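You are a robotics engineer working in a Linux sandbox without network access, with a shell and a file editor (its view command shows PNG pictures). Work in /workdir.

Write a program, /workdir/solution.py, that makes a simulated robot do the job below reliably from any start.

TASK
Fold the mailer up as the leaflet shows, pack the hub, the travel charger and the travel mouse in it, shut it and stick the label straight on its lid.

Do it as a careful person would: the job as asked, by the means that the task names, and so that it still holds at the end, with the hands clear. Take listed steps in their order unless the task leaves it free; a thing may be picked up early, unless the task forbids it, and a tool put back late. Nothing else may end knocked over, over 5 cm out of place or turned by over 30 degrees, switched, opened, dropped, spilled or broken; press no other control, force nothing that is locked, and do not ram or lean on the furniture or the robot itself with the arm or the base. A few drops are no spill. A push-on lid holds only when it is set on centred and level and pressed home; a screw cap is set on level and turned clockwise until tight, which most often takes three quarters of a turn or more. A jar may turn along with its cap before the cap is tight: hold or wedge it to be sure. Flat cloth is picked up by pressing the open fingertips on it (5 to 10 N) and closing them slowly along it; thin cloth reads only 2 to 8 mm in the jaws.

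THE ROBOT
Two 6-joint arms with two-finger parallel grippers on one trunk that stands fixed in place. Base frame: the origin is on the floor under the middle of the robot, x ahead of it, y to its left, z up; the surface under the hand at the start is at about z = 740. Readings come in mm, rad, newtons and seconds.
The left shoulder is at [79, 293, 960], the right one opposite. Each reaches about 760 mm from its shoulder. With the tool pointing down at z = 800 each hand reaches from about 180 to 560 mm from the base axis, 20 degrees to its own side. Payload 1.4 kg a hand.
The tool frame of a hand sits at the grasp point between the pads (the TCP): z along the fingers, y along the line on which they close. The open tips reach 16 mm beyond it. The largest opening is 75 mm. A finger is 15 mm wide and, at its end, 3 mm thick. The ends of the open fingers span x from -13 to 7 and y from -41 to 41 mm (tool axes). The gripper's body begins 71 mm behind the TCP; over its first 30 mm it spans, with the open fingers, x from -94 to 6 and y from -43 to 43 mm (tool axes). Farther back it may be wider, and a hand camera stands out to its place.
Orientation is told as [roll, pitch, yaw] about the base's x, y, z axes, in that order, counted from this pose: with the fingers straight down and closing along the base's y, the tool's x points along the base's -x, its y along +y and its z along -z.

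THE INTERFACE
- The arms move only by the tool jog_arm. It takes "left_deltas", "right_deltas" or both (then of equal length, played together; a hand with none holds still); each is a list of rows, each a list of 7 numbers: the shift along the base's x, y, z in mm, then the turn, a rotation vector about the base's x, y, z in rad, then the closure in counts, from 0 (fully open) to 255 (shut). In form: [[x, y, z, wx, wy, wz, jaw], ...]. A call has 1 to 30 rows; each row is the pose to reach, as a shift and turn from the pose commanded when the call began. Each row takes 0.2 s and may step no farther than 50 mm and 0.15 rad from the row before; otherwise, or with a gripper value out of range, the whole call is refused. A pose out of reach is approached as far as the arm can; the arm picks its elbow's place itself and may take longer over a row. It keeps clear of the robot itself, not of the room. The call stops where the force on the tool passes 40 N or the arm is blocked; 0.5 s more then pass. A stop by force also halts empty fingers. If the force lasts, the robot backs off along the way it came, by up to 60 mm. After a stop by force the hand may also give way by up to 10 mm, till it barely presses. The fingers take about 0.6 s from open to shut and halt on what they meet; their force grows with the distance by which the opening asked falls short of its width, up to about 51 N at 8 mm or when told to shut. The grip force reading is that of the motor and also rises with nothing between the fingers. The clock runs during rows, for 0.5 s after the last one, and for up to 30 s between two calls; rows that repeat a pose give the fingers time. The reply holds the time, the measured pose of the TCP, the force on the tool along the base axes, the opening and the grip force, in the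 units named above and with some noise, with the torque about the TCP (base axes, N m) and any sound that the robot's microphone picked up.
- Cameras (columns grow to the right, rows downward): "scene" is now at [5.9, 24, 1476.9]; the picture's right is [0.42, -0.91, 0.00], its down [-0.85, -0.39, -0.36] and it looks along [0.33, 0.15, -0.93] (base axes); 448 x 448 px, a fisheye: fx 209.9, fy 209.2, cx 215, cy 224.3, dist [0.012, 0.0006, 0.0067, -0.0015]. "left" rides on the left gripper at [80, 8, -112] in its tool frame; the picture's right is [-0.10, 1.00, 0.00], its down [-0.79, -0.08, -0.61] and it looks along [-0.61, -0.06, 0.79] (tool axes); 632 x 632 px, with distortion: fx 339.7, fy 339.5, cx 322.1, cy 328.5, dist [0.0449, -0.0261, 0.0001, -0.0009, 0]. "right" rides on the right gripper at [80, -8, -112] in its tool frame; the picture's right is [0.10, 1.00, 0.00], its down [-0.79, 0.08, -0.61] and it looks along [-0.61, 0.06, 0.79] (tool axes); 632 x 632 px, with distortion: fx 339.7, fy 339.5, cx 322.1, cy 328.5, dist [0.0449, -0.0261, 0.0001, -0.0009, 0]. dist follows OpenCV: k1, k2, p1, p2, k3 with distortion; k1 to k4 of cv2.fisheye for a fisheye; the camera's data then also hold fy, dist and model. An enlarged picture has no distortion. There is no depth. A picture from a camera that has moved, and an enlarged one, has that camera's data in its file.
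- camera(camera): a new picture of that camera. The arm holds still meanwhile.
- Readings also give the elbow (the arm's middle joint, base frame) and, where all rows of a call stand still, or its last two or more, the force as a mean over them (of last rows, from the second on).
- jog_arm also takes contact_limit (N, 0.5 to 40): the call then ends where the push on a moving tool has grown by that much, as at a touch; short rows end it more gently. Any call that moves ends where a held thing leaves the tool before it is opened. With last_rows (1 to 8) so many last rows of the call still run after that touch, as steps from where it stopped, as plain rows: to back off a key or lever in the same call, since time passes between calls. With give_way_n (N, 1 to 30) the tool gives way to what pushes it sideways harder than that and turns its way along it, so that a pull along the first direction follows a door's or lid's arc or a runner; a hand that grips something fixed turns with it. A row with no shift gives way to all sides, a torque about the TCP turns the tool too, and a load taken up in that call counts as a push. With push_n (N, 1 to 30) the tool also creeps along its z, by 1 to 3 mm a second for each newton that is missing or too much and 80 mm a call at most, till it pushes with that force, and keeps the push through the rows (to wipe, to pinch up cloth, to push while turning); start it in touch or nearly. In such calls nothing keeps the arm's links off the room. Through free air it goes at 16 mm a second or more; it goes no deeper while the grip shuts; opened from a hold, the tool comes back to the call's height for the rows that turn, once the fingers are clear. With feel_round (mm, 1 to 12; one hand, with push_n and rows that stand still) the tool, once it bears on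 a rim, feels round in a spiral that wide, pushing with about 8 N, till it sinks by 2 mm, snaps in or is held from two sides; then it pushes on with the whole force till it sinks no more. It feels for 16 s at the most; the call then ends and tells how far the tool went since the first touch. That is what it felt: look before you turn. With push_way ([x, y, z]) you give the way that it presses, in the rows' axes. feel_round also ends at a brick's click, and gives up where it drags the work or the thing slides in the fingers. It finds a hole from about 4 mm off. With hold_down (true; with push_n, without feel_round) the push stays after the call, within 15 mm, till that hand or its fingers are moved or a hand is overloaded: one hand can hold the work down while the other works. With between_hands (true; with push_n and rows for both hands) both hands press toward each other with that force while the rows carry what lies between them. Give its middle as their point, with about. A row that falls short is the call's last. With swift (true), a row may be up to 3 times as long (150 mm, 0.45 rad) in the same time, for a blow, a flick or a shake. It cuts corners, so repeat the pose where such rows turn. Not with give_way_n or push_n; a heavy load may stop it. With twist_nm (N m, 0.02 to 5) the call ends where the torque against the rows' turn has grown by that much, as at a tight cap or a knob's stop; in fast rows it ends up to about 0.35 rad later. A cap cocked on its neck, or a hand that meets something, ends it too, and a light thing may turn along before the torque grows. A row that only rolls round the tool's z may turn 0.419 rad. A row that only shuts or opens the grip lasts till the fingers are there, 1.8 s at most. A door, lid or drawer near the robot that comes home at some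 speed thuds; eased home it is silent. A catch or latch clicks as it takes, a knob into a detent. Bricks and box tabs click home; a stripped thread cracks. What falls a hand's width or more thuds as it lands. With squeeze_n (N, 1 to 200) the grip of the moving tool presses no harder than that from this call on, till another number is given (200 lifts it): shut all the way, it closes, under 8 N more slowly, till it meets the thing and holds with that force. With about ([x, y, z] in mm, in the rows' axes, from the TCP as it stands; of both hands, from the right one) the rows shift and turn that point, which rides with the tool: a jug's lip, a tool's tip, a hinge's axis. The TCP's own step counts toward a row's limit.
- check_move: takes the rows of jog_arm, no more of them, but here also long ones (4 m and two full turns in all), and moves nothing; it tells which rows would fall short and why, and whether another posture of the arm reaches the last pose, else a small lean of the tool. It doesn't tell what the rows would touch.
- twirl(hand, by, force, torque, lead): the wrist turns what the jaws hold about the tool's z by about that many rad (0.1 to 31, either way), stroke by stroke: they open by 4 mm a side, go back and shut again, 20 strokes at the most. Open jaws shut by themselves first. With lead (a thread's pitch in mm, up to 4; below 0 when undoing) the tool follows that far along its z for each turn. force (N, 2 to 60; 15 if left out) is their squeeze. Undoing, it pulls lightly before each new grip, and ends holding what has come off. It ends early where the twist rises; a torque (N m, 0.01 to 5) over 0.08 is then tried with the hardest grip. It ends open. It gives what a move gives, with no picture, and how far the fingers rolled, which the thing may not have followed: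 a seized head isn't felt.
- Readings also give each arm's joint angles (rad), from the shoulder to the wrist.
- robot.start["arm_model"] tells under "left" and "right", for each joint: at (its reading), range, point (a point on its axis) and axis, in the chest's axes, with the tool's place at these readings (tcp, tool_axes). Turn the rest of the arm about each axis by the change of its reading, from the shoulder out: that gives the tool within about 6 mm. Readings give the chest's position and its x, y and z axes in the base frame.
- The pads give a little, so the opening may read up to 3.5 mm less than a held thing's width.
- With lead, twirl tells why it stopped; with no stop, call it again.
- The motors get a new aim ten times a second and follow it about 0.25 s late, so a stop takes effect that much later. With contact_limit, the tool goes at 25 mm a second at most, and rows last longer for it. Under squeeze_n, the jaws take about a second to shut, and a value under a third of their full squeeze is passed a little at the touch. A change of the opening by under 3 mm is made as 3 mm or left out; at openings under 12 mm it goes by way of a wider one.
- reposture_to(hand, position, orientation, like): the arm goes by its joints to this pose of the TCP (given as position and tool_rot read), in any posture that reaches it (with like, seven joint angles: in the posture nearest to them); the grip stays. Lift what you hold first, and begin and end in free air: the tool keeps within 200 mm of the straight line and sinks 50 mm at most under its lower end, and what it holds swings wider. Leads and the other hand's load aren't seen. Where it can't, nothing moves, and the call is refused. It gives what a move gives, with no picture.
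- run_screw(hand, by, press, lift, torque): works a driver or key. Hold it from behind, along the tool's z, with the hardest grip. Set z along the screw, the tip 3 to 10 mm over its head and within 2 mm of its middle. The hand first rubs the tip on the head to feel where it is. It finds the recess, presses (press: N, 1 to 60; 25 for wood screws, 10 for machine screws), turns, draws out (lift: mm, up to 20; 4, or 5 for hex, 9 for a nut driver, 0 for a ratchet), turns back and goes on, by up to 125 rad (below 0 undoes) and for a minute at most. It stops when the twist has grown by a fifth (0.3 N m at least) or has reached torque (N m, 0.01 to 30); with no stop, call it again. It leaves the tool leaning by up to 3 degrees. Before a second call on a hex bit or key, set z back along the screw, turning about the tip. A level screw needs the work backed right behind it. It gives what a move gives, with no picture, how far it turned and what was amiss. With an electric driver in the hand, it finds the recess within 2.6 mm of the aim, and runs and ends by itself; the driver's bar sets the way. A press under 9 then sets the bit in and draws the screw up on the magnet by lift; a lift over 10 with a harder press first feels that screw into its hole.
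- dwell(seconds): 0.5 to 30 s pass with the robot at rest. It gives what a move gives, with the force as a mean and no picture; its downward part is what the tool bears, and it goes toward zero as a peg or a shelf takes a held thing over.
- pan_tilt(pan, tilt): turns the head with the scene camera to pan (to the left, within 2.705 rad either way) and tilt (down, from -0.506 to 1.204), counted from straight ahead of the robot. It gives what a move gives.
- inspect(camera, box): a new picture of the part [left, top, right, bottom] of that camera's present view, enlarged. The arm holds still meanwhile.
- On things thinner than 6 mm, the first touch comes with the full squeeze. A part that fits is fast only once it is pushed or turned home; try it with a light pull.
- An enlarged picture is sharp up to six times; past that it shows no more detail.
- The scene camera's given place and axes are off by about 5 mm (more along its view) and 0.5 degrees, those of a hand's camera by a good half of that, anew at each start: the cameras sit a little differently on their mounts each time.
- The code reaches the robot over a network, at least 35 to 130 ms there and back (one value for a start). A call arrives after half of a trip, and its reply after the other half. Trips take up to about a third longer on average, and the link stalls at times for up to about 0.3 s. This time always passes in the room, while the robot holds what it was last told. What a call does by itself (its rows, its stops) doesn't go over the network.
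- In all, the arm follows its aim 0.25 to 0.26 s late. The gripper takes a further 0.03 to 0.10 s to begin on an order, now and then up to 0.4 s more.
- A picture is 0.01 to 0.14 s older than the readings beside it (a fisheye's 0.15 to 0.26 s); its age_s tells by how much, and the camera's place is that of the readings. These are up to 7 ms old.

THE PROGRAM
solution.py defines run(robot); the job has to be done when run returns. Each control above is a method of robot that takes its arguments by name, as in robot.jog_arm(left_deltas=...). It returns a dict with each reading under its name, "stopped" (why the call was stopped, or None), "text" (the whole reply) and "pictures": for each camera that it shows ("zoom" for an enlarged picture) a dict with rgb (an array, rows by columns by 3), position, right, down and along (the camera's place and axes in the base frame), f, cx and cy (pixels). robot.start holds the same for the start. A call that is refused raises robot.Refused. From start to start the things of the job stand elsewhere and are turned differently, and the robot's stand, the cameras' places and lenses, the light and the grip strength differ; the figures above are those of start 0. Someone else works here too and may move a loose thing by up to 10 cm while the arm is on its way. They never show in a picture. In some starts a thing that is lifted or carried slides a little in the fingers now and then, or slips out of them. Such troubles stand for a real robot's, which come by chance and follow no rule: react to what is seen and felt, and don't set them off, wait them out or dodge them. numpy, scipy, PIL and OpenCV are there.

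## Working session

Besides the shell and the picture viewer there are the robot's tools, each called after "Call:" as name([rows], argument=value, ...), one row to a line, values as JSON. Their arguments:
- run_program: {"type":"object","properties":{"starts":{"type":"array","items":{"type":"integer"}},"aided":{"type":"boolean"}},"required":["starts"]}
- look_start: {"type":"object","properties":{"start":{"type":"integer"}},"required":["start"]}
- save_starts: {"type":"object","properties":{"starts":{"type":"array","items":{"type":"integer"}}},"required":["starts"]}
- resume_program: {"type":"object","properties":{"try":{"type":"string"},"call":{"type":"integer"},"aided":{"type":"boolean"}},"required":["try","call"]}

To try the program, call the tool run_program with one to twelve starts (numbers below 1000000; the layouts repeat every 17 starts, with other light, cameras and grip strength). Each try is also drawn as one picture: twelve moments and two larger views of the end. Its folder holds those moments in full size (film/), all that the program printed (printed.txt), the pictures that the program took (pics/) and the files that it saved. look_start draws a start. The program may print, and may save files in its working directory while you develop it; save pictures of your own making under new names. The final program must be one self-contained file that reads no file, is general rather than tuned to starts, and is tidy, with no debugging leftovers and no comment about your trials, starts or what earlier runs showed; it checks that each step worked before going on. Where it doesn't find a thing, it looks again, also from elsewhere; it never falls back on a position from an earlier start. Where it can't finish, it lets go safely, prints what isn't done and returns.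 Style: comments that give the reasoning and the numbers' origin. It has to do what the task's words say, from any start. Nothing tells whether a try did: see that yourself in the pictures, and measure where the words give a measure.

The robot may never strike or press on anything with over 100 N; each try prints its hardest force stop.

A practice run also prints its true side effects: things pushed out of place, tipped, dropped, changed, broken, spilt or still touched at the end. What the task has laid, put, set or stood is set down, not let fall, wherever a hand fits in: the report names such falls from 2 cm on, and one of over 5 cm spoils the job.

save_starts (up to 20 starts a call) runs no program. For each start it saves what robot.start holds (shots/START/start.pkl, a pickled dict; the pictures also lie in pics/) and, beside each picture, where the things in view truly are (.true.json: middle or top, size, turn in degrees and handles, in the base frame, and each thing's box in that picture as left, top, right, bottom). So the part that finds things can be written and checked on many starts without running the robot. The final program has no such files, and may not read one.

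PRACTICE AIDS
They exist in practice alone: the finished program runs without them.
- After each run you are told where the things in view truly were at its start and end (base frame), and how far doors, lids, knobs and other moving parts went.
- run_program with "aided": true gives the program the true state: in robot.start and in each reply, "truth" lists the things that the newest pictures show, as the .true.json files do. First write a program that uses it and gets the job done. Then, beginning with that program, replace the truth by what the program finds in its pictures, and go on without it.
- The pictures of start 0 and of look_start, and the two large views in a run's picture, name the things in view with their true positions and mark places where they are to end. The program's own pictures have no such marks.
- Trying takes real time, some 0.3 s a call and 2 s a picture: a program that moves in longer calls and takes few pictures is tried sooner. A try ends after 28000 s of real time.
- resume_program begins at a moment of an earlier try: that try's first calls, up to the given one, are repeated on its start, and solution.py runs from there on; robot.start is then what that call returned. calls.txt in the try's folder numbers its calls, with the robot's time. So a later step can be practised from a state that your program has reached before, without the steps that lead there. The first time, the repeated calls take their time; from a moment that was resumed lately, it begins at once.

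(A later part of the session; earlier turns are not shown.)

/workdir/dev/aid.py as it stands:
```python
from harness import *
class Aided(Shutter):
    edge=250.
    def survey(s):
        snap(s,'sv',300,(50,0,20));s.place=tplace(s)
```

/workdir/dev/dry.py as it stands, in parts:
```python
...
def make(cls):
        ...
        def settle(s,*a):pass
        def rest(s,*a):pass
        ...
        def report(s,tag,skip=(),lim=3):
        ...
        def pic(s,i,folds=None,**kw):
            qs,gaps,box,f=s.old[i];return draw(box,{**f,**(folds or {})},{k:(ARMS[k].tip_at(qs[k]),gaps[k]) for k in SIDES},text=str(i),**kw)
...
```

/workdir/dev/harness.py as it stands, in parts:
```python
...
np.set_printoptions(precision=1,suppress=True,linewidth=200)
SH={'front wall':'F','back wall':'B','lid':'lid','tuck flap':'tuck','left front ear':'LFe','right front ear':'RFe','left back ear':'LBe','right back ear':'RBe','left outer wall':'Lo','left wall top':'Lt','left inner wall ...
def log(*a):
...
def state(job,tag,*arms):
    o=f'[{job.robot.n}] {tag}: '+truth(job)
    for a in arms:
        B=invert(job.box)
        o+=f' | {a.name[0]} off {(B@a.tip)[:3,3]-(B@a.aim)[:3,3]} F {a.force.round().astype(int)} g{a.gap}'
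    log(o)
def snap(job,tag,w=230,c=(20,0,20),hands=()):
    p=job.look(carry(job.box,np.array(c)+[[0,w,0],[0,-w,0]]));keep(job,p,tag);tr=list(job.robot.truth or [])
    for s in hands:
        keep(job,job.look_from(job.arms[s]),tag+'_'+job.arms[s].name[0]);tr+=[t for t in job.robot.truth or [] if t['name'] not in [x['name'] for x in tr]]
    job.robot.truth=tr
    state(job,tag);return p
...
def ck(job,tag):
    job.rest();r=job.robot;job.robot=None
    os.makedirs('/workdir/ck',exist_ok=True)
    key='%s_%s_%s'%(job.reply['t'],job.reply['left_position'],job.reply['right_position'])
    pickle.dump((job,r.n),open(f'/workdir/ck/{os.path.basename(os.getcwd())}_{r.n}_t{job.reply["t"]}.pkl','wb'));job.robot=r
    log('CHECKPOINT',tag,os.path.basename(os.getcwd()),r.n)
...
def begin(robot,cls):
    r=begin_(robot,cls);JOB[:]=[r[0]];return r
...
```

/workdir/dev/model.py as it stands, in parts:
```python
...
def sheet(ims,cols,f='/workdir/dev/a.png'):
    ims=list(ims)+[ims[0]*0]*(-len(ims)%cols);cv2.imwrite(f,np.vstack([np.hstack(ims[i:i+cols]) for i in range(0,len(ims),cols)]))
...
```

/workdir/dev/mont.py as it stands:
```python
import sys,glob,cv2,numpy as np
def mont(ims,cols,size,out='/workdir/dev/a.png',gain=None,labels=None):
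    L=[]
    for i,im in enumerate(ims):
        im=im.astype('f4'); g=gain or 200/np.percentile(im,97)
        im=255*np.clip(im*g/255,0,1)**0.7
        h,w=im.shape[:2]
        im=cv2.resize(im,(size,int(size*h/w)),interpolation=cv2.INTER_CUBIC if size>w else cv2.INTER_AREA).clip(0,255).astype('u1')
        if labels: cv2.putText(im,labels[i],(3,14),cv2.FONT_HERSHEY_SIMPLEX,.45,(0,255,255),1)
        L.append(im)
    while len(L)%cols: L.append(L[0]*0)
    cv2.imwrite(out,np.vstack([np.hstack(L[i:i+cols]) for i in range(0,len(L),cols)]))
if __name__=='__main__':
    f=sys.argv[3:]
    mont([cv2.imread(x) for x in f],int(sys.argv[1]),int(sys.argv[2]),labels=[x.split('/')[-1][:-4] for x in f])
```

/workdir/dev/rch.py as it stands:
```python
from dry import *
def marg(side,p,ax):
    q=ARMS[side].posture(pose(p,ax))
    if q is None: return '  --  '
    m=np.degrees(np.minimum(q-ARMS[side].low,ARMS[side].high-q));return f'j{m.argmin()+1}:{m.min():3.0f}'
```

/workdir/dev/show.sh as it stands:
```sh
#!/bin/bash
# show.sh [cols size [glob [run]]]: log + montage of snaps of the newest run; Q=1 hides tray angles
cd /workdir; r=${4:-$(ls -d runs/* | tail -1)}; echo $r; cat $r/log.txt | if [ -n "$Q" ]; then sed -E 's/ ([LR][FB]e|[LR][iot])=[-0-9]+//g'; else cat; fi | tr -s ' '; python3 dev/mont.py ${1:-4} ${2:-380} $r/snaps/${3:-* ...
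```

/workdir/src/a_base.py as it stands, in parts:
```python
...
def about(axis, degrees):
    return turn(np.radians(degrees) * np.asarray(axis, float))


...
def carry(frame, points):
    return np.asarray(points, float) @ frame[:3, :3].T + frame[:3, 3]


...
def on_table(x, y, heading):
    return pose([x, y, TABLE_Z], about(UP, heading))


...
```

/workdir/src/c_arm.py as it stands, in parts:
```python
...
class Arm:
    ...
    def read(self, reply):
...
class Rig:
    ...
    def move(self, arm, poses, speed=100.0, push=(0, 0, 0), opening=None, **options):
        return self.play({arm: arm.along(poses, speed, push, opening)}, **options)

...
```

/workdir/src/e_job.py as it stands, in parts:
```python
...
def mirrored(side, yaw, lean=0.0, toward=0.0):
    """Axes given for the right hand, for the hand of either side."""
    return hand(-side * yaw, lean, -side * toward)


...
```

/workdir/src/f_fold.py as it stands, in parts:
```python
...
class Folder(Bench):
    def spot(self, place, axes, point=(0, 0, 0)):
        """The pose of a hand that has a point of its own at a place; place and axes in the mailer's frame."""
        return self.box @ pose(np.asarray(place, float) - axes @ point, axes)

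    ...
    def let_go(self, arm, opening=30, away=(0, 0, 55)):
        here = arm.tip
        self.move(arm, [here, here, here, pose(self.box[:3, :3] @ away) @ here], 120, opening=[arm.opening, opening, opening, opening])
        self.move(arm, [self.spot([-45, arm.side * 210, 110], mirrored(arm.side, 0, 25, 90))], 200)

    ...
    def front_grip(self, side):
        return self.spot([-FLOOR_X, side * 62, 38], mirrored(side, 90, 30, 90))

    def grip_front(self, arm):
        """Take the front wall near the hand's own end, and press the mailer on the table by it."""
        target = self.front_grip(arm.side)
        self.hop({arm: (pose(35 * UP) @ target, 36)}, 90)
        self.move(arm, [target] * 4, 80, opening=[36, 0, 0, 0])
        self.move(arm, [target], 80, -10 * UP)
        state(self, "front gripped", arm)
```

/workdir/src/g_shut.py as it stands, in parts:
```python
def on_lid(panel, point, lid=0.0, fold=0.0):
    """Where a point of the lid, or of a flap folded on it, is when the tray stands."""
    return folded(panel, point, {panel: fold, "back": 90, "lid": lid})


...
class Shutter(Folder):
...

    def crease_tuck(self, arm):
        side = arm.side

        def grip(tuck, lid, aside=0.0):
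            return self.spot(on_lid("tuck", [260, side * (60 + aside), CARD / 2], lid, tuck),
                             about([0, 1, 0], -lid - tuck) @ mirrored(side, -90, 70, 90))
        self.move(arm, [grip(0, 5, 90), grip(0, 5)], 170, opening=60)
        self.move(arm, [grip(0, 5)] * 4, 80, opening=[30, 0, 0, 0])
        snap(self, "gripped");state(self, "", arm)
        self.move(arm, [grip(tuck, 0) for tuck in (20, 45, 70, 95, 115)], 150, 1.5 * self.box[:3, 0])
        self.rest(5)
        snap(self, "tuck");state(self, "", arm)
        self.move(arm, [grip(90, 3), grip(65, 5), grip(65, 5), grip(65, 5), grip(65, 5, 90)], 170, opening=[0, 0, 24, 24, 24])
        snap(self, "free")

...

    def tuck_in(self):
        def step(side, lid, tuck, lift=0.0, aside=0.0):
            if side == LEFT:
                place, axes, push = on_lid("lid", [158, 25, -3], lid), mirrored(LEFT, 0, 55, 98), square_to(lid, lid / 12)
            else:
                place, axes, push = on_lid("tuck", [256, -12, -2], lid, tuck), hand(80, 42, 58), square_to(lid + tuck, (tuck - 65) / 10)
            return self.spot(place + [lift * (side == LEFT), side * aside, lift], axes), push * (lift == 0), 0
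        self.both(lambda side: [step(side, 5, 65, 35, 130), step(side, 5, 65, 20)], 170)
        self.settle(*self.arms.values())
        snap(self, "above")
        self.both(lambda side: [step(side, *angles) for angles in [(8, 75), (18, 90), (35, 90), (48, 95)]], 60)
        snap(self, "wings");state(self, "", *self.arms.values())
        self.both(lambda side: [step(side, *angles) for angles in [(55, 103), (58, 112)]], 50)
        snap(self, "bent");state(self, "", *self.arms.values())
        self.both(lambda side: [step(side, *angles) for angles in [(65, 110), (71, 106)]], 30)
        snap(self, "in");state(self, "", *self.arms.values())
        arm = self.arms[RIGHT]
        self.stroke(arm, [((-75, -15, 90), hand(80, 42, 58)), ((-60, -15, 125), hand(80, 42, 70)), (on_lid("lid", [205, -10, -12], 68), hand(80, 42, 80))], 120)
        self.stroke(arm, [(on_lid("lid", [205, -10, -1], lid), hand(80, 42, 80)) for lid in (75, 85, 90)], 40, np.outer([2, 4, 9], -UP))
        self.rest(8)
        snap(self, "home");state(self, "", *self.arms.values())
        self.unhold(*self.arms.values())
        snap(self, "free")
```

View /workdir/dev/a.png

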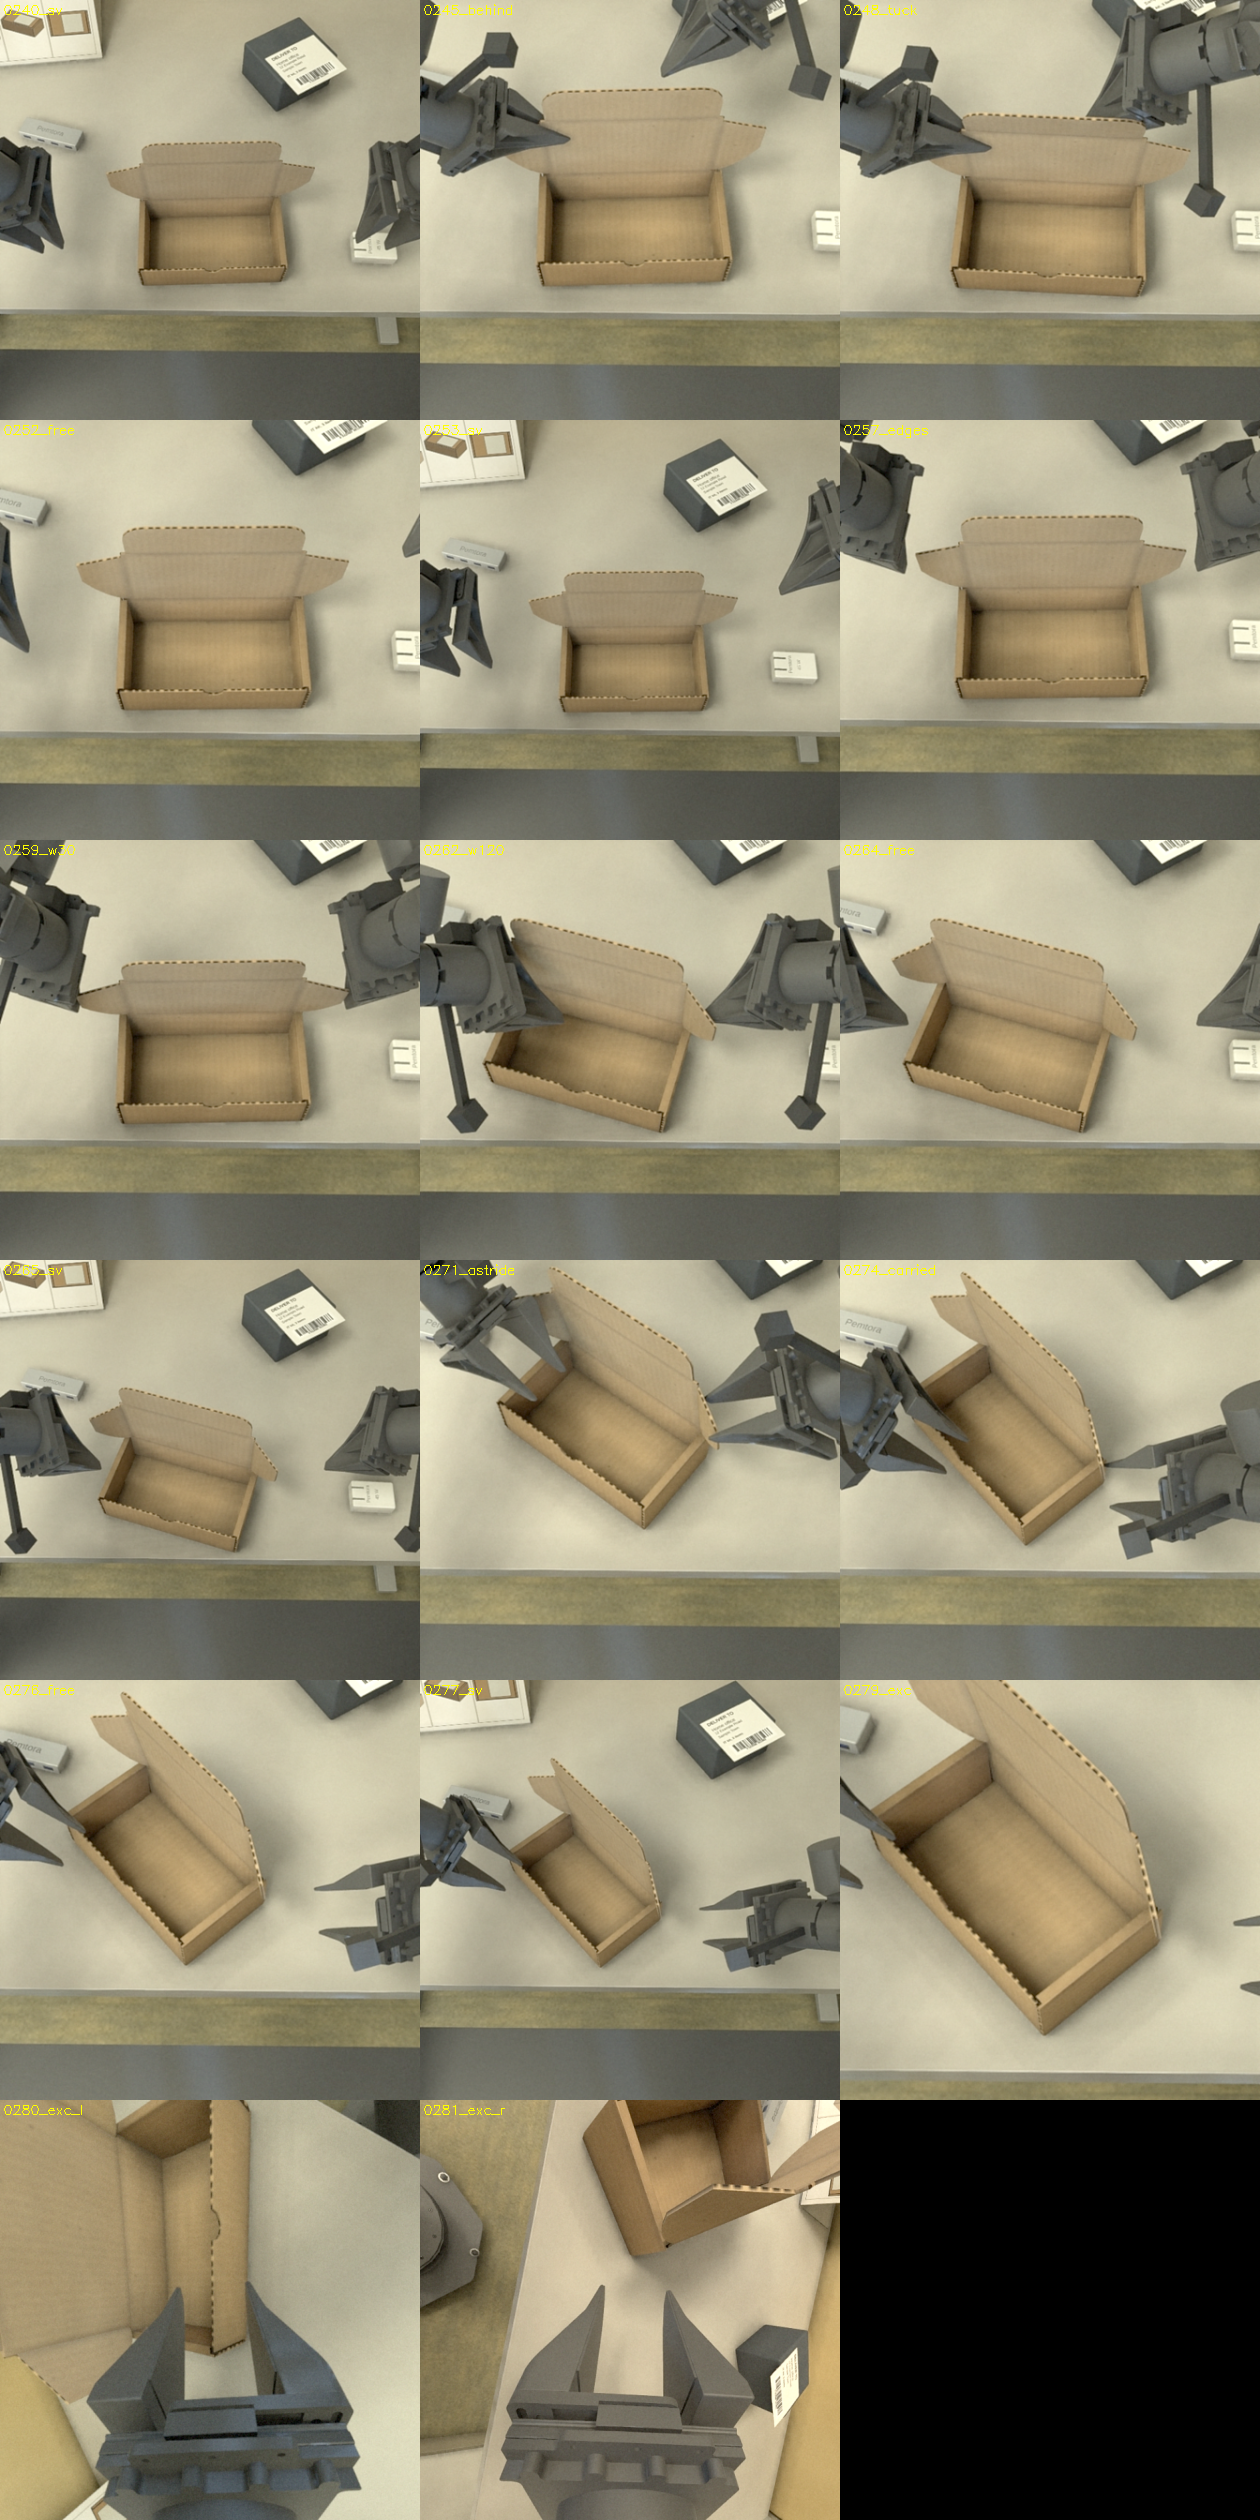

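```bash
cd /workdir/dev && cat > t14.py <<'E'
from rch import *
for bx,by in [(350,0),(350,-40),(390,0),(420,0),(420,-30)]:
  box=on_table(bx,by,0)
  for lean in (0,25,45,60,75):
    o=[]
    for lid,t in [(5,5),(-10,30),(-20,55),(-30,70),(-35,80),(-35,90),(-20,90),(-20,100),(0,110)]:
        p=carry(box,on_lid("tuck",[245,-55,CARD/2],lid,t-lid))
        o.append(marg(RIGHT,p,about([0,1,0],-t)@mirrored(RIGHT,-90,lean,90)))
    print(bx,by,lean,' '.join(o))
  for lean in (0,25,45):
    o=[]
    for lid,t in [(5,5),(-10,30),(-20,55),(-30,70),(-35,80),(-35,90),(-20,90),(-20,100),(0,110)]:
        p=carry(box,on_lid("tuck",[245,-20,CARD/2],lid,t-lid))
        o.append(marg(RIGHT,p,about([0,1,0],-t)@mirrored(RIGHT,90,lean,90)))
    print(bx,by,'+90',lean,' '.join(o))
E
python3 t14.py
```

```text
350 0 0   --     --     --   j6:  9 j4: 10   --     --     --     --  
350 0 25 j6:  4 j6:  5 j6: 11 j6: 18   --     --     --     --     --  
350 0 45 j6:  7 j6: 10 j6: 16 j4: 18 j4:  1   --     --     --     --  
350 0 60 j6:  6 j6: 10 j6: 17 j4: 19 j4:  6   --     --     --     --  
350 0 75   --   j6:  4 j6: 14 j6: 19 j4: 12 j4:  3 j4:  0   --     --  
350 0 +90 0 j4:  7 j4: 40 j5: 44 j5: 35 j5: 31 j4:  2 j4:  2   --     --  
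350 0 +90 25 j4: 35 j6: 63 j3: 41 j4: 33 j4: 10   --     --     --     --  
350 0 +90 45 j5: 51 j3: 50 j3: 32 j4: 21 j4:  1   --     --     --     --  
350 -40 0 j6:  0   --   j6:  4 j6: 12 j4:  4   --     --     --     --  
350 -40 25 j6: 10 j6: 11 j6: 16 j3: 18   --     --     --     --     --  
350 -40 45 j6: 16 j6: 17 j6: 20 j4: 19 j4:  1   --     --     --     --  
350 -40 60 j6: 18 j6: 20 j6: 22 j4: 22 j4:  7   --     --     --     --  
350 -40 75 j5: 12 j5: 13 j5: 14 j5: 14 j4: 13 j4:  2   --     --     --  
350 -40 +90 0 j4: 13 j4: 45 j5: 46 j5: 38 j4: 24   --     --     --     --  
350 -40 +90 25 j4: 35 j3: 58 j3: 34 j3: 26 j4:  5   --     --     --     --  
350 -40 +90 45 j5: 48 j3: 46 j3: 27 j4: 18   --     --     --     --     --  
390 0 0   --     --   j6:  3 j6: 11 j4: 14   --     --     --     --  
390 0 25 j6:  6 j6:  8 j6: 13 j6: 19 j4:  6   --     --     --     --  
390 0 45 j6:  9 j6: 12 j6: 17 j6: 21 j4:  9   --     --     --     --  
390 0 60 j6:  8 j6: 12 j6: 18 j6: 22 j4: 13 j4:  2   --     --     --  
390 0 75   --   j6:  6 j6: 14 j5: 19 j4: 19 j4: 10 j4:  8   --     --  
390 0 +90 0   --   j4: 39 j5: 47 j5: 39 j4: 32 j4:  6 j4:  6   --     --  
390 0 +90 25 j4: 30 j6: 60 j3: 48 j4: 35 j4: 14   --     --     --     --  
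390 0 +90 45 j5: 50 j6: 56 j3: 39 j4: 25 j4:  7   --     --     --     --  
420 0 0   --     --   j6:  5 j6: 13 j4: 17   --     --     --     --  
420 0 25 j6:  7 j6:  9 j6: 14 j6: 19 j4: 11   --     --     --     --  
420 0 45 j6: 10 j6: 13 j6: 18 j6: 21 j4: 14   --     --     --     --  
420 0 60 j6:  9 j6: 13 j6: 18 j6: 22 j4: 19 j4:  7 j4:  4   --     --  
420 0 75   --   j6:  7 j6: 15 j5: 19 j5: 19 j4: 16 j4: 13 j4:  5   --  
420 0 +90 0   --   j4: 37 j5: 49 j5: 41 j4: 34 j4: 10 j4:  9   --     --  
420 0 +90 25 j4: 25 j6: 58 j6: 49 j4: 38 j4: 17   --     --     --     --  
420 0 +90 45 j4: 46 j6: 54 j6: 45 j4: 28 j4: 11   --     --     --     --  
420 -30 0 j6:  3 j6:  3 j6:  8 j6: 15 j4: 14   --     --     --     --  
420 -30 25 j6: 12 j6: 13 j6: 17 j6: 21 j4:  9   --     --     --     --  
420 -30 45 j6: 16 j6: 17 j6: 20 j6: 23 j4: 13   --     --     --     --  
420 -30 60 j6: 17 j6: 19 j6: 22 j6: 24 j4: 19 j4:  6 j4:  4   --     --  
420 -30 75 j6: 12 j5: 14 j5: 15 j5: 15 j5: 15 j5: 15 j4: 12 j4:  3   --  
420 -30 +90 0   --   j4: 41 j5: 51 j5: 44 j4: 29 j4:  6 j4:  5   --     --  
420 -30 +90 25 j4: 26 j6: 55 j6: 47 j4: 35 j4: 14   --     --     --     --  
420 -30 +90 45 j4: 44 j6: 51 j3: 42 j4: 27 j4:  9   --     --     --     --  
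```

```bash
cd /workdir && python3 - <<'E'
import re
s=open('src/g_shut.py').read()
a=s.index('    def crease_tuck');b=s.index('    def tuck_in')
s=s[:a]+'''    def crease_tuck(self, arm, lid=5.0):
        side = arm.side

        def grip(tilt, lid, short=0.0):
            return self.spot(on_lid("tuck", [243 + short, side * 45, CARD / 2], lid, tilt - lid),
                             about([0, 1, 0], -tilt) @ mirrored(side, 90, 14, 90))
        self.move(arm, [grip(lid, lid, 55), grip(lid, lid)], 170, opening=60)
        self.move(arm, [grip(lid, lid)] * 4, 80, opening=[30, 0, 0, 0])
        snap(self, "gripped");state(self, "", arm)
        self.move(arm, [grip(*angles) for angles in [(30, 0), (55, -8), (72, -20), (82, -35)]], 130)
        self.rest(5)
        snap(self, "tuck");state(self, "", arm)
        self.move(arm, [grip(75, -12), grip(68, 0), grip(68, 0), grip(68, 0), grip(68, 0, 45)], 170, opening=[0, 0, 30, 30, 30])
        snap(self, "free")

    def fold_wing(self, arm, lid=5.0):
        side = arm.side

        def grip(angle, short=0.0):
            axes = about([0, 1, 0], -lid) @ mirrored(side, 90 - angle, 45, 90 - angle)
            return self.spot(on_lid(("wing", side), [180, side * (WING_Y + 24), CARD / 2], lid, angle), axes, (0, 0, short))
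        self.move(arm, [grip(0, 60), grip(0)], 170, opening=60)
        self.settle(arm)
        self.move(arm, [grip(0)] * 4, 80, opening=[30, 0, 0, 0])
        snap(self, "gripped");state(self, "", arm)
        self.move(arm, [grip(angle) for angle in (30, 60, 90, 120, 148)], 170)
        self.rest(7)
        snap(self, "wing");state(self, "", arm)
        self.move(arm, [grip(115), grip(86), grip(86), grip(86), grip(86, 45)], 170, opening=[0, 0, 30, 30, 30])
        snap(self, "free")

'''+s[b:]
open('src/g_shut.py','w').write(s)
s=open('src/f_fold.py').read()
s=s.replace("[-FLOOR_X, side * 62, 38], mirrored(side, 90, 30, 90))","[-FLOOR_X, side * 64, 42], mirrored(side, 90, 48, 90))")
open('src/f_fold.py','w').write(s)
E
cat > dev/t13.py <<'E'
from dry import *
TRAY={'front':90,'back':90,'lid':5,**{(e,s):90 for e in('front ear','back ear','outer','rim','inner') for s in SIDES}}
for pl in [(353,-12,0),(353,30,0),(380,0,0)]:
    D=make(Shutter);j=D(pl,TRAY);L,R=j.arms[1],j.arms[-1]
    j.let_go(L);j.let_go(R);j.steps=[]
    W=lambda w:{('wing',s):w for s in SIDES}
    j.grip_front(R);j.fold_wing(L);j.report('wingL',skip=[('wing',1)],lim=9);j.folds['wing',1]=85
    j.let_go(R);j.grip_front(L);j.fold_wing(R);j.report('wingR',skip=[('wing',-1)],lim=9);j.folds['wing',-1]=85
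    j.crease_tuck(R);j.report('tuck',skip=['tuck','lid'],lim=9)
    j.folds['tuck']=64
    j.let_go(L);j.let_go(R);j.report('go',lim=9)
    j.folds.update(W(90))
    j.tuck_in();j.report('in',lim=9)
E
cd dev && python3 t13.py
```

```text
wingL (67 steps): ARMS=0@55 LPLATE=33@65 L/lid=1@55 L/tuck=-25@56 R/RFear=7@13 R/Router=7@13 R/Rrim=2@13 R/Rinner=2@13 Lj6=0@55
wingR (85 steps): ARMS=1@73 LPLATE=27@20 L/LFear=7@31 L/Louter=7@31 L/Lrim=2@31 L/Linner=2@31 RPLATE=33@83 R/front=-21@0 R/lid=1@73 R/tuck=-25@72 R/RFear=6@0 R/Router=7@0 R/Rrim=2@0 R/Rinner=2@0 Rj6=3@73
tuck (36 steps): ARMS=26@30 L/front=-21@0 L/LFear=6@0 L/Louter=7@0 L/Lrim=2@0 L/Linner=2@0 Rj4=8@28
go (36 steps): ARMS=22@8 L/front=-21@0 L/LFear=6@0 L/Louter=7@0 L/Lrim=2@0 L/Linner=2@0
in (51 steps): ARMS=46@48 L/lid=-55@15 L/tuck=-17@48 L/Lwing=-24@29 R/front=-1@32 R/tuck=-16@14
wingL (67 steps): ARMS=1@56 LPLATE=33@65 L/lid=1@55 L/tuck=-25@54 R/RFear=7@13 R/Router=7@13 R/Rrim=2@13 R/Rinner=2@13 Lj6=5@55Traceback (most recent call last):
  File "/workdir/dev/t13.py", line 8, in <module>
    j.let_go(R);j.grip_front(L);j.fold_wing(R);j.report('wingR',skip=[('wing',-1)],lim=9);j.folds['wing',-1]=85
                                ~~~~~~~~~~~^^^
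  File "/workdir/src/g_shut.py", line 47, in fold_wing
    self.move(arm, [grip(angle) for angle in (30, 60, 90, 120, 148)], 170)
    ~~~~~~~~~^^^^^^^^^^^^^^^^^^^^^^^^^^^^^^^^^^^^^^^^^^^^^^^^^^^^^^^^^^^^^
  File "/workdir/src/c_arm.py", line 225, in move
    return self.play({arm: arm.along(poses, speed, push, opening)}, **options)
                           ~~~~~~~~~^^^^^^^^^^^^^^^^^^^^^^^^^^^^^
  File "/workdir/src/c_arm.py", line 143, in along
    raise Stuck(f"the {self.name} hand can't reach {np.round(now[0][:3, 3])}")
harness.Stuck: the right hand can't reach [391. -42. 864.]
```

```bash
cd /workdir && python3 - <<'E'
s=open('src/g_shut.py').read()
a=s.index('    def fold_wing');b=s.index('    def tuck_in')
s=s[:a]+'''    def fold_wing(self, arm, lid=5.0):
        side = arm.side

        def grip(angle, reach=22.0, opening=0.0, short=0.0):
            turned = 90 - min(angle, 100)
            return self.spot(on_lid(("wing", side), [176, side * (WING_Y + reach), CARD / 2], lid, angle),
                             about([0, 1, 0], -lid) @ mirrored(side, turned, 42, turned), (0, side * opening / 2, short))
        self.move(arm, [grip(0, short=60), grip(0)], 170, opening=60)
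        self.settle(arm)
        self.move(arm, [grip(0)] * 4, 80, opening=[30, 0, 0, 0])
        snap(self, "gripped");state(self, "", arm)
        self.move(arm, [grip(angle) for angle in (25, 50, 75, 100)], 170)
        snap(self, "turned");state(self, "", arm)
        angles = np.array([100, 115, 130, 145])
        self.move(arm, [grip(angle, 36, 26) for angle in angles], 50, 2.8 * np.c_[-cos(angles), -side * sin(angles), 0 * angles] @ self.box[:3, :3].T, 26)
        self.rest(7)
        snap(self, "wing");state(self, "", arm)
        self.move(arm, [grip(110, 36, 30), grip(70, 36, 40), grip(70, 36, 40, 45)], 150, opening=[30, 40, 40])
        snap(self, "free")

'''+s[b:]
open('src/g_shut.py','w').write(s)
E
cd dev && python3 t13.py | sed -E 's/ [LR]\/[LR](Fear|outer|rim|inner)=[-0-9@]+//g'
```

```text
wingL (61 steps): LPLATE=31@56 L/lid=7@53 L/tuck=-16@53
wingR (77 steps): LPLATE=34@20 RPLATE=31@72 R/front=-21@0 R/lid=7@69 R/tuck=-16@69
tuck (34 steps): ARMS=26@28 L/front=-21@0 Rj4=8@26
go (36 steps): ARMS=22@8 L/front=-21@0
in (51 steps): ARMS=46@48 L/lid=-55@15 L/tuck=-17@48 L/Lwing=-24@29 R/front=-1@32 R/tuck=-16@14
wingL (61 steps): LPLATE=31@56 L/lid=7@53 L/tuck=-16@53
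wingR (77 steps): LPLATE=34@20 RPLATE=31@72 R/front=-21@0 R/lid=7@69 R/tuck=-16@69
tuck (34 steps): ARMS=26@28 L/front=-21@0 Rj4=10@7
go (36 steps): ARMS=22@8 L/front=-21@0
in (51 steps): ARMS=46@48 Lj4=11@4 L/lid=-55@15 L/tuck=-17@48 L/Lwing=-24@29 R/front=-1@32 R/tuck=-16@14
wingL (61 steps): L/lid=7@53 L/tuck=-16@53
wingR (77 steps): R/front=-21@0 R/lid=7@69 R/tuck=-16@69
tuck (34 steps): ARMS=26@28 L/front=-21@0 Rj4=9@7
go (36 steps): ARMS=22@8 L/front=-21@0
in (51 steps): ARMS=46@48 Lj4=11@4 L/lid=-55@15 L/tuck=-17@48 L/Lwing=-24@29 R/front=-1@32 R/tuck=-16@14
```

```bash
cd /workdir && python3 - <<'E'
s=open('src/g_shut.py').read()
s=s.replace("turned = 90 - min(angle, 100)","turned = -10 if opening else 90 - angle")
s=s.replace("[grip(110, 36, 30), grip(70, 36, 40), grip(70, 36, 40, 45)], 150, opening=[30, 40, 40]","[grip(110, 36, 26), grip(70, 36, 26), grip(70, 36, 26, 45)], 150")
s=s.replace("side * 45, CARD / 2], lid, tilt - lid)","side * 58, CARD / 2], lid, tilt - lid)")
s=s.replace("[grip(75, -12), grip(68, 0), grip(68, 0), grip(68, 0), grip(68, 0, 45)]","[grip(66, -18), grip(60, -5), grip(60, -5), grip(60, -5), grip(60, -5, 45)]")
open('src/g_shut.py','w').write(s)
s=open('src/f_fold.py').read()
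s=s.replace("[-FLOOR_X, side * 64, 42], mirrored(side, 90, 48, 90))","[-FLOOR_X, side * 60, 43], mirrored(side, 90, 52, 90))")
open('src/f_fold.py','w').write(s)
E
cd dev && sed -i 's/j.let_go(L);j.let_go(R);j.report/j.let_go(R);j.let_go(L);j.report/' t13.py && python3 t13.py | sed -E 's/ [LR]\/[LR](Fear|outer|inner)=[-0-9@]+//g'
```

```text
wingL (59 steps): LPLATE=33@57 L/lid=7@54 L/tuck=-16@54 R/Rrim=3@14
wingR (77 steps): LPLATE=19@22 L/Lrim=3@32 RPLATE=32@69 R/front=-20@0 R/lid=7@72 R/tuck=-16@72 R/Rrim=3@0
tuck (37 steps): ARMS=45@27 L/front=-20@0 L/Lrim=3@0 Rj4=6@29
go (35 steps): L/front=-20@0 L/Lrim=3@0 R/tuck=-3@0
in (51 steps): ARMS=46@48 L/lid=-55@15 L/tuck=-17@48 L/Lwing=-24@29 R/front=-1@32 R/tuck=-16@14
wingL (59 steps): LPLATE=33@57 L/lid=7@54 L/tuck=-16@54 R/Rrim=3@14
wingR (77 steps): LPLATE=19@22 L/Lrim=3@32 RPLATE=32@69 R/front=-20@0 R/lid=7@72 R/tuck=-16@72 R/Rrim=3@0
tuck (37 steps): ARMS=45@27 L/front=-20@0 L/Lrim=3@0 Rj4=11@10
go (35 steps): L/front=-20@0 L/Lrim=3@0 R/tuck=-3@0
in (51 steps): ARMS=46@48 Lj4=11@4 L/lid=-55@15 L/tuck=-17@48 L/Lwing=-24@29 R/front=-1@32 R/tuck=-16@14
wingL (59 steps): L/lid=7@54 L/tuck=-16@54 R/Rrim=3@14
wingR (77 steps): LPLATE=33@21 L/Lrim=3@32 R/front=-20@0 R/lid=7@72 R/tuck=-16@72 R/Rrim=3@0
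tuck (37 steps): ARMS=45@27 L/front=-20@0 L/Lrim=3@0 Rj4=10@10
go (35 steps): L/front=-20@0 L/Lrim=3@0 R/tuck=-3@0
in (51 steps): ARMS=46@48 Lj4=11@4 L/lid=-55@15 L/tuck=-17@48 L/Lwing=-24@29 R/front=-1@32 R/tuck=-16@14
```

```bash
cd /workdir/dev && cat > t15.py <<'E'
from dry import *
TRAY={'front':90,'back':90,'lid':5,**{(e,s):90 for e in('front ear','back ear','outer','rim','inner') for s in SIDES}}
D=make(Shutter);j=D((353,-12,0),TRAY);L,R=j.arms[1],j.arms[-1]
j.let_go(L);j.let_go(R);j.steps=[]
j.grip_front(R);j.fold_wing(L);j.report('wingL',skip=[('wing',1)],lim=9)
sheet([j.pic(i,{('wing',1):w},az=az,el=el,c=(20,60,130),span=380) for i,w in[(48,100),(54,145)] for az,el in[(-90,0),(180,10),(0,89)]],3)
E
python3 t15.py
```

```text
wingL (59 steps): LPLATE=33@57 L/lid=7@54 L/tuck=-16@54 R/RFear=8@14 R/Router=8@14 R/Rrim=3@14 R/Rinner=3@14
```

View /workdir/dev/a.png

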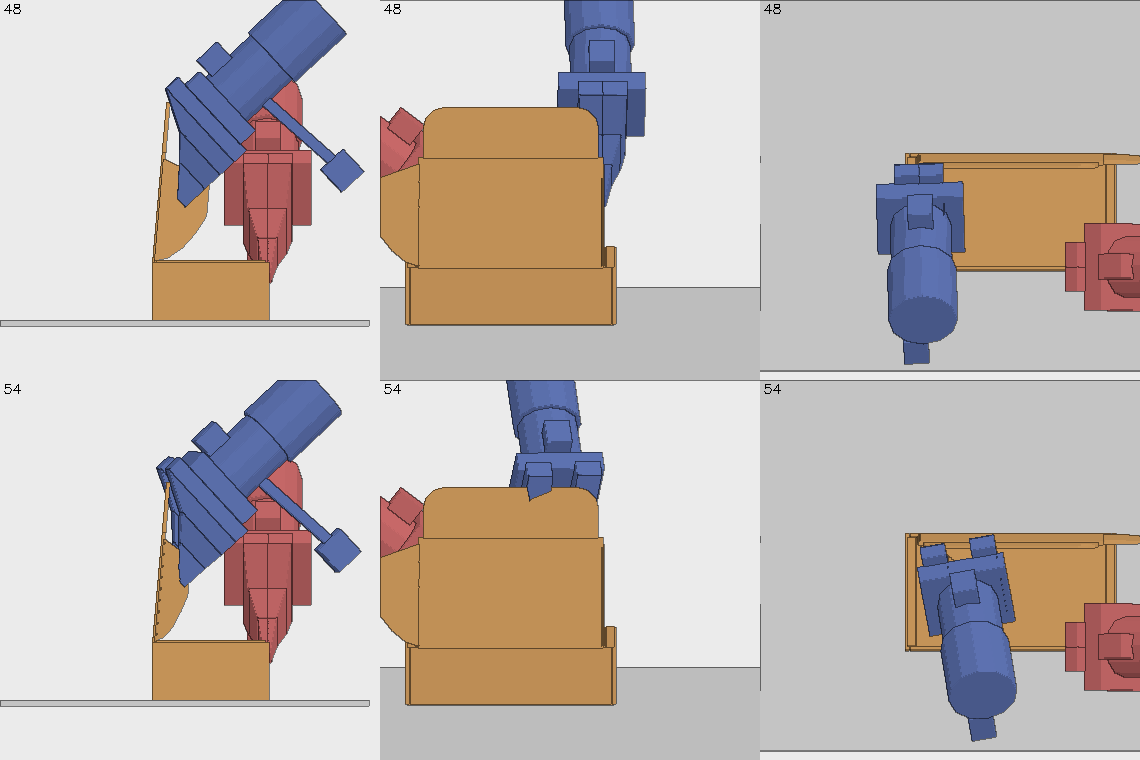

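```bash
cd /workdir && python3 - <<'E'
s=open('src/g_shut.py').read()
s=s.replace('''            turned = -10 if opening else 90 - angle
            return self.spot(on_lid(("wing", side), [176, side * (WING_Y + reach), CARD / 2], lid, angle),
                             about([0, 1, 0], -lid) @ mirrored(side, turned, 42, turned), (0, side * opening / 2, short))''','''            turned, tilt = -10 if opening else 90 - angle, lid - angle / 14
            return self.spot(on_lid(("wing", side), [178, side * (WING_Y + reach), CARD / 2], tilt, angle),
                             about([0, 1, 0], -tilt) @ mirrored(side, turned, 49, turned), (0, side * opening / 2, short))''')
open('src/g_shut.py','w').write(s)
E
cat > solution.py <<'E'
import sys;sys.path.insert(0,'/workdir/dev')
from aid import *
@safe
def run(robot):
    j,fresh=begin(robot,Aided);L,R=j.arms[LEFT],j.arms[RIGHT]
    j.grip_front(R);j.fold_wing(L);j.let_go(L,0,(0,30,10));j.let_go(R);j.survey();ck(j,'wing')
    j.grip_front(L);j.fold_wing(R);j.crease_tuck(R);j.let_go(R,30,(0,-40,0));j.let_go(L);j.survey();ck(j,'tuck')
    j.tuck_in();j.rest(10);j.survey();ck(j,'shut')
E
cd dev; python3 t13.py | sed -E 's/ [LR]\/[LR](Fear|outer|inner)=[-0-9@]+//g' | head -5
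```

```text
wingL (61 steps): L/lid=-41@56 L/tuck=-25@55 R/Rrim=3@14
wingR (79 steps): LPLATE=20@22 L/Lrim=3@32 R/front=-20@0 R/lid=-41@74 R/tuck=-25@73 R/Rrim=3@0
tuck (37 steps): ARMS=45@27 L/front=-20@0 L/Lrim=3@0 Rj4=6@29
go (35 steps): L/front=-20@0 L/Lrim=3@0 R/tuck=-3@0
in (51 steps): ARMS=46@48 L/lid=-55@15 L/tuck=-17@48 L/Lwing=-24@29 R/front=-1@32 R/tuck=-16@14
```

Call:
resume_program(try="061_start1", call=241, aided=true)

```text
start 1: the program ran to its end; ended at 555 s after 69 calls; force stops 0; side effects: kit box lid is still touched; kit box flap is still touched; picture: runs/063_start1/film.png
truly, at the start (base frame, mm): mailer middle [419.0, 37.0, 741.0], turned -91.0 degrees; hub middle [558.0, 265.0, 748.0], turned -106.0 degrees; mailer inside top [423.0, 37.0, 743.0], turned -91.0 degrees; travel charger middle [346.0, -248.0, 751.0], turned -26.0 degrees; travel mouse middle [473.0, 427.0, 752.0], turned -119.0 degrees; label middle [657.0, -173.0, 815.0], turned -52.0 degrees; mailer right front ear middle [333.0, -86.0, 741.0], turned to -0.0 degrees (shut 90.0, open 0.0); mailer right wall top middle [416.0, -127.0, 741.0], turned to 0.0 degrees (shut 90.0, open 0.0); mailer right outer wall middle [417.0, -95.0, 741.0], turned to -0.0 degrees (shut 90.0, open 0.0); mailer right inner wall middle [416.0, -158.0, 741.0], turned to 0.0 degrees (shut 90.0, open 0.0); mailer left front ear middle [337.0, 163.0, 741.0], turned to -0.0 degrees (shut 90.0, open 0.0); mailer front wall middle [334.0, 39.0, 741.0], turned to 0.0 degrees (shut 90.0, open 0.0); mailer left outer wall middle [421.0, 169.0, 741.0], turned to -0.0 degrees (shut 90.0, open 0.0); mailer left wall top middle [421.0, 201.0, 741.0], turned to 0.0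 degrees (shut 90.0, open 0.0); mailer left inner wall middle [421.0, 232.0, 741.0], turned to 0.0 degrees (shut 90.0, open 0.0); mailer right back ear middle [500.0, -89.0, 741.0], turned to 0.0 degrees (shut 90.0, open 0.0)
truly, at the end (base frame, mm): mailer middle [296.0, -19.0, 746.0], turned -70.0 degrees; hub middle [558.0, 265.0, 748.0], turned -106.0 degrees; mailer inside top [300.0, -18.0, 747.0], turned -70.0 degrees; travel charger middle [349.0, -255.0, 751.0], turned -3.0 degrees; travel mouse middle [473.0, 427.0, 752.0], turned -119.0 degrees; label middle [657.0, -165.0, 815.0], turned -57.0 degrees; mailer lid middle [365.0, 5.0, 852.0], turned to -9.0 degrees (shut 90.0, open 0.0); mailer left lid wing middle [314.0, 86.0, 858.0], turned to 87.7 degrees (shut 90.0, open 0.0); mailer tuck flap middle [354.0, 1.0, 910.0], turned to 92.3 degrees (shut 90.0, open 0.0); mailer back wall middle [351.0, 0.0, 770.0], turned to 90.3 degrees (shut 90.0, open 0.0); mailer right wall top middle [335.0, -112.0, 803.0], turned to 81.1 degrees (shut 90.0, open 0.0); mailer right lid wing middle [378.0, -89.0, 858.0], turned to 85.3 degrees (shut 90.0, open 0.0); mailer front wall middle [245.0, -38.0, 779.0], turned to 90.2 degrees (shut 90.0, open 0.0); mailer right inner wall middle [331.0, -109.0, 776.0], turned to 98.1 degrees (shut 90.0, open 0.0); mailer right outer wall middle [334.0, -116.0, 775.0], turned to 89.6 degrees (shut 90.0, open 0.0); mailer right back ear middle [362.0, -102.0, 770.0], turned to 89.5 degrees (shut 90.0, open 0.0)
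truly, parts that move: mailer right front ear turns from 90 (shut) to 0 (open) degrees: -0 at the start, -0 to -0 on the way, -0 at the end; mailer right wall top turns from 90 (shut) to 0 (open) degrees: 0 at the start, 0 to 81.1 on the way, 81.1 at the end; mailer right outer wall turns from 90 (shut) to 0 (open) degrees: -0 at the start, -0 to 89.6 on the way, 89.6 at the end; mailer right inner wall turns from 90 (shut) to 0 (open) degrees: 0 at the start, 0 to 98.1 on the way, 98.1 at the end; mailer left front ear turns from 90 (shut) to 0 (open) degrees: -0 at the start, -0 to -0 on the way, -0 at the end; mailer front wall turns from 90 (shut) to 0 (open) degrees: 0 at the start, 0 to 90.2 on the way, 90.2 at the end; mailer left outer wall turns from 90 (shut) to 0 (open) degrees: -0 at the start, -0 to 89.6 on the way, 89.6 at the end; mailer left wall top turns from 90 (shut) to 0 (open) degrees: 0 at the start, 0 to 80.6 on the way, 80.6 at the end
```

```bash
cd /workdir && Q=1 dev/show.sh 5 300
```

```text
runs/063_start1
RESUMED /workdir/ck/061_start1_241_t403.4.pkl 403.4
[245] front gripped: box 349,-7,742 h2 B=89 F=90 Rw=-1 lid=6 | r off [ 0. -0.9 -1.2] F [-1 -2 17] g2.3
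[250] gripped: box 349,-7,742 h2 B~89 F=90
[250] : box 349,-7,742 h2 B~89 F=90 | l off [ 0.4 -0.6 -0.4] F [-2 1 0] g2.1
[252] turned: box 349,-7,741 h2 B~88 F=90 Lw=100
[252] : box 349,-7,741 h2 B~88 F=90 Lw=100 | l off [ 2.1 -0.8 -0.4] F [-1 3 0] g2.1
[255] wing: box 350,-8,741 h1 B~88 F=90 Lw=149
[255] : box 350,-8,741 h1 B~88 F=90 Lw=149 | l off [ 1.5 4.9 -0.2] F [-2 4 0] g26.0
[257] free: box 350,-8,742 h1 B~89 F=90 Lw=88 Rw=-1 lid=5
[262] sv: box 350,-7,741 h1 B~89 Lw=88 Rw=-1
CHECKPOINT wing 063_start1 263
[267] front gripped: box 350,-7,742 h1 B=89 F=90 Lw=88 Rw=-1 lid=5 | l off [-1. 0.1 -1.3] F [-1 5 20] g2.3
[271] gripped: box 350,-7,742 h1 B~90 F=90 Lw=88
[271] : box 350,-7,742 h1 B~90 F=90 Lw=88 | r off [ 1.2 0.4 -0.4] F [0 0 0] g2.1
[273] turned: box 350,-8,741 h1 B~89 F=90 Rw=100
[273] : box 350,-8,741 h1 B~89 F=90 Rw=100 | r off [ 1.5 0. -0.8] F [-1 -2 0] g2.1
[276] wing: box 352,-7,741 h2 B~89 F=90 Lw=88 Rw=145 lid=1
[276] : box 352,-7,741 h2 B~89 F=90 Lw=88 Rw=145 lid=1 | r off [-0.8 -5.8 0.5] F [-1 -3 0] g26.0
[278] free: box 352,-7,742 h2 B~89 F=90 Lw=88 Rw=86 lid=5
[281] gripped: box 351,-7,742 h2 B=90 F=90 Lw=88 Rw=86 lid=7 tuck=-1
[281] : box 351,-7,742 h2 B=90 F=90 Lw=88 Rw=86 lid=7 tuck=-1 | r off [-1.1 0.4 -0.4] F [ 0 -1 0] g2.1
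[284] tuck: box 352,-7,741 h2 B=84 F=90 Rw=86 lid=-23 tuck=112
[284] : box 352,-7,741 h2 B=84 F=90 Rw=86 lid=-23 tuck=112 | r off [-2. 0.7 2. ] F [-4 1 3] g2.1
[286] free: box 352,-7,742 h2 B=89 F=90 Lw=88 Rw=86 lid=-10 tuck=64
[291] sv: box 351,-10,741 h2 B~89 Lw=88 Rw=86
CHECKPOINT tuck 063_start1 292
[295] above: box 350,-10,741 h2 B=89 F=90 Lw=88 Rw=86 lid=-9 tuck=64
[297] wings: box 307,-11,741 h11 B=91 F=90 Lw=88 Rw=85 lid=-7 tuck=64
[297] : box 307,-11,741 h11 B=91 F=90 Lw=88 Rw=85 lid=-7 tuck=64 | l off [-6.9 4. -7.6] F [2 0 0] g0.0 | r off [ 3.7 -2.5 1. ] F [1 0 1] g0.0
[299] bent: box 305,-11,741 h12 B=91 F=90 Lw=88 Rw=85 lid=-7 tuck=64
[299] : box 305,-11,741 h12 B=91 F=90 Lw=88 Rw=85 lid=-7 tuck=64 | l off [-5. 4.2 -7.2] F [0 0 1] g0.0 | r off [ 9.5 -0.3 6.4] F [-1 -2 0] g0.0
[301] in: box 302,-12,741 h12 B=91 F=90 Lw=88 Rw=85 lid=-7
[301] : box 302,-12,741 h12 B=91 F=90 Lw=88 Rw=85 lid=-7 | l off [ -4.2 6.3 -10.4] F [0 0 1] g0.0 | r off [11.6 -0.5 6.7] F [0 0 1] g0.0
[305] home: box 297,-17,745 h16 TILT 3 B=90 F=90 Lw=88 Rw=85 lid=-9 tuck=126
[305] : box 297,-17,745 h16 TILT 3 B=90 F=90 Lw=88 Rw=85 lid=-9 tuck=126 | l off [ -3.7 6.3 -10.8] F [0 0 1] g0.0 | r off [-4.6 -7.9 -6.7] F [0 0 4] g0.0
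[307] free: box 296,-19,746 h20 TILT 5 B=90 F=90 Lw=88 Rw=85 lid=-9 tuck=92
[309] sv: box 296,-19,746 h20 TILT 5 B=90 F=90 Lw=88 Rw=85 lid=-9 tuck=92
CHECKPOINT shut 063_start1 310
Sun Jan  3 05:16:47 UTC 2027
```

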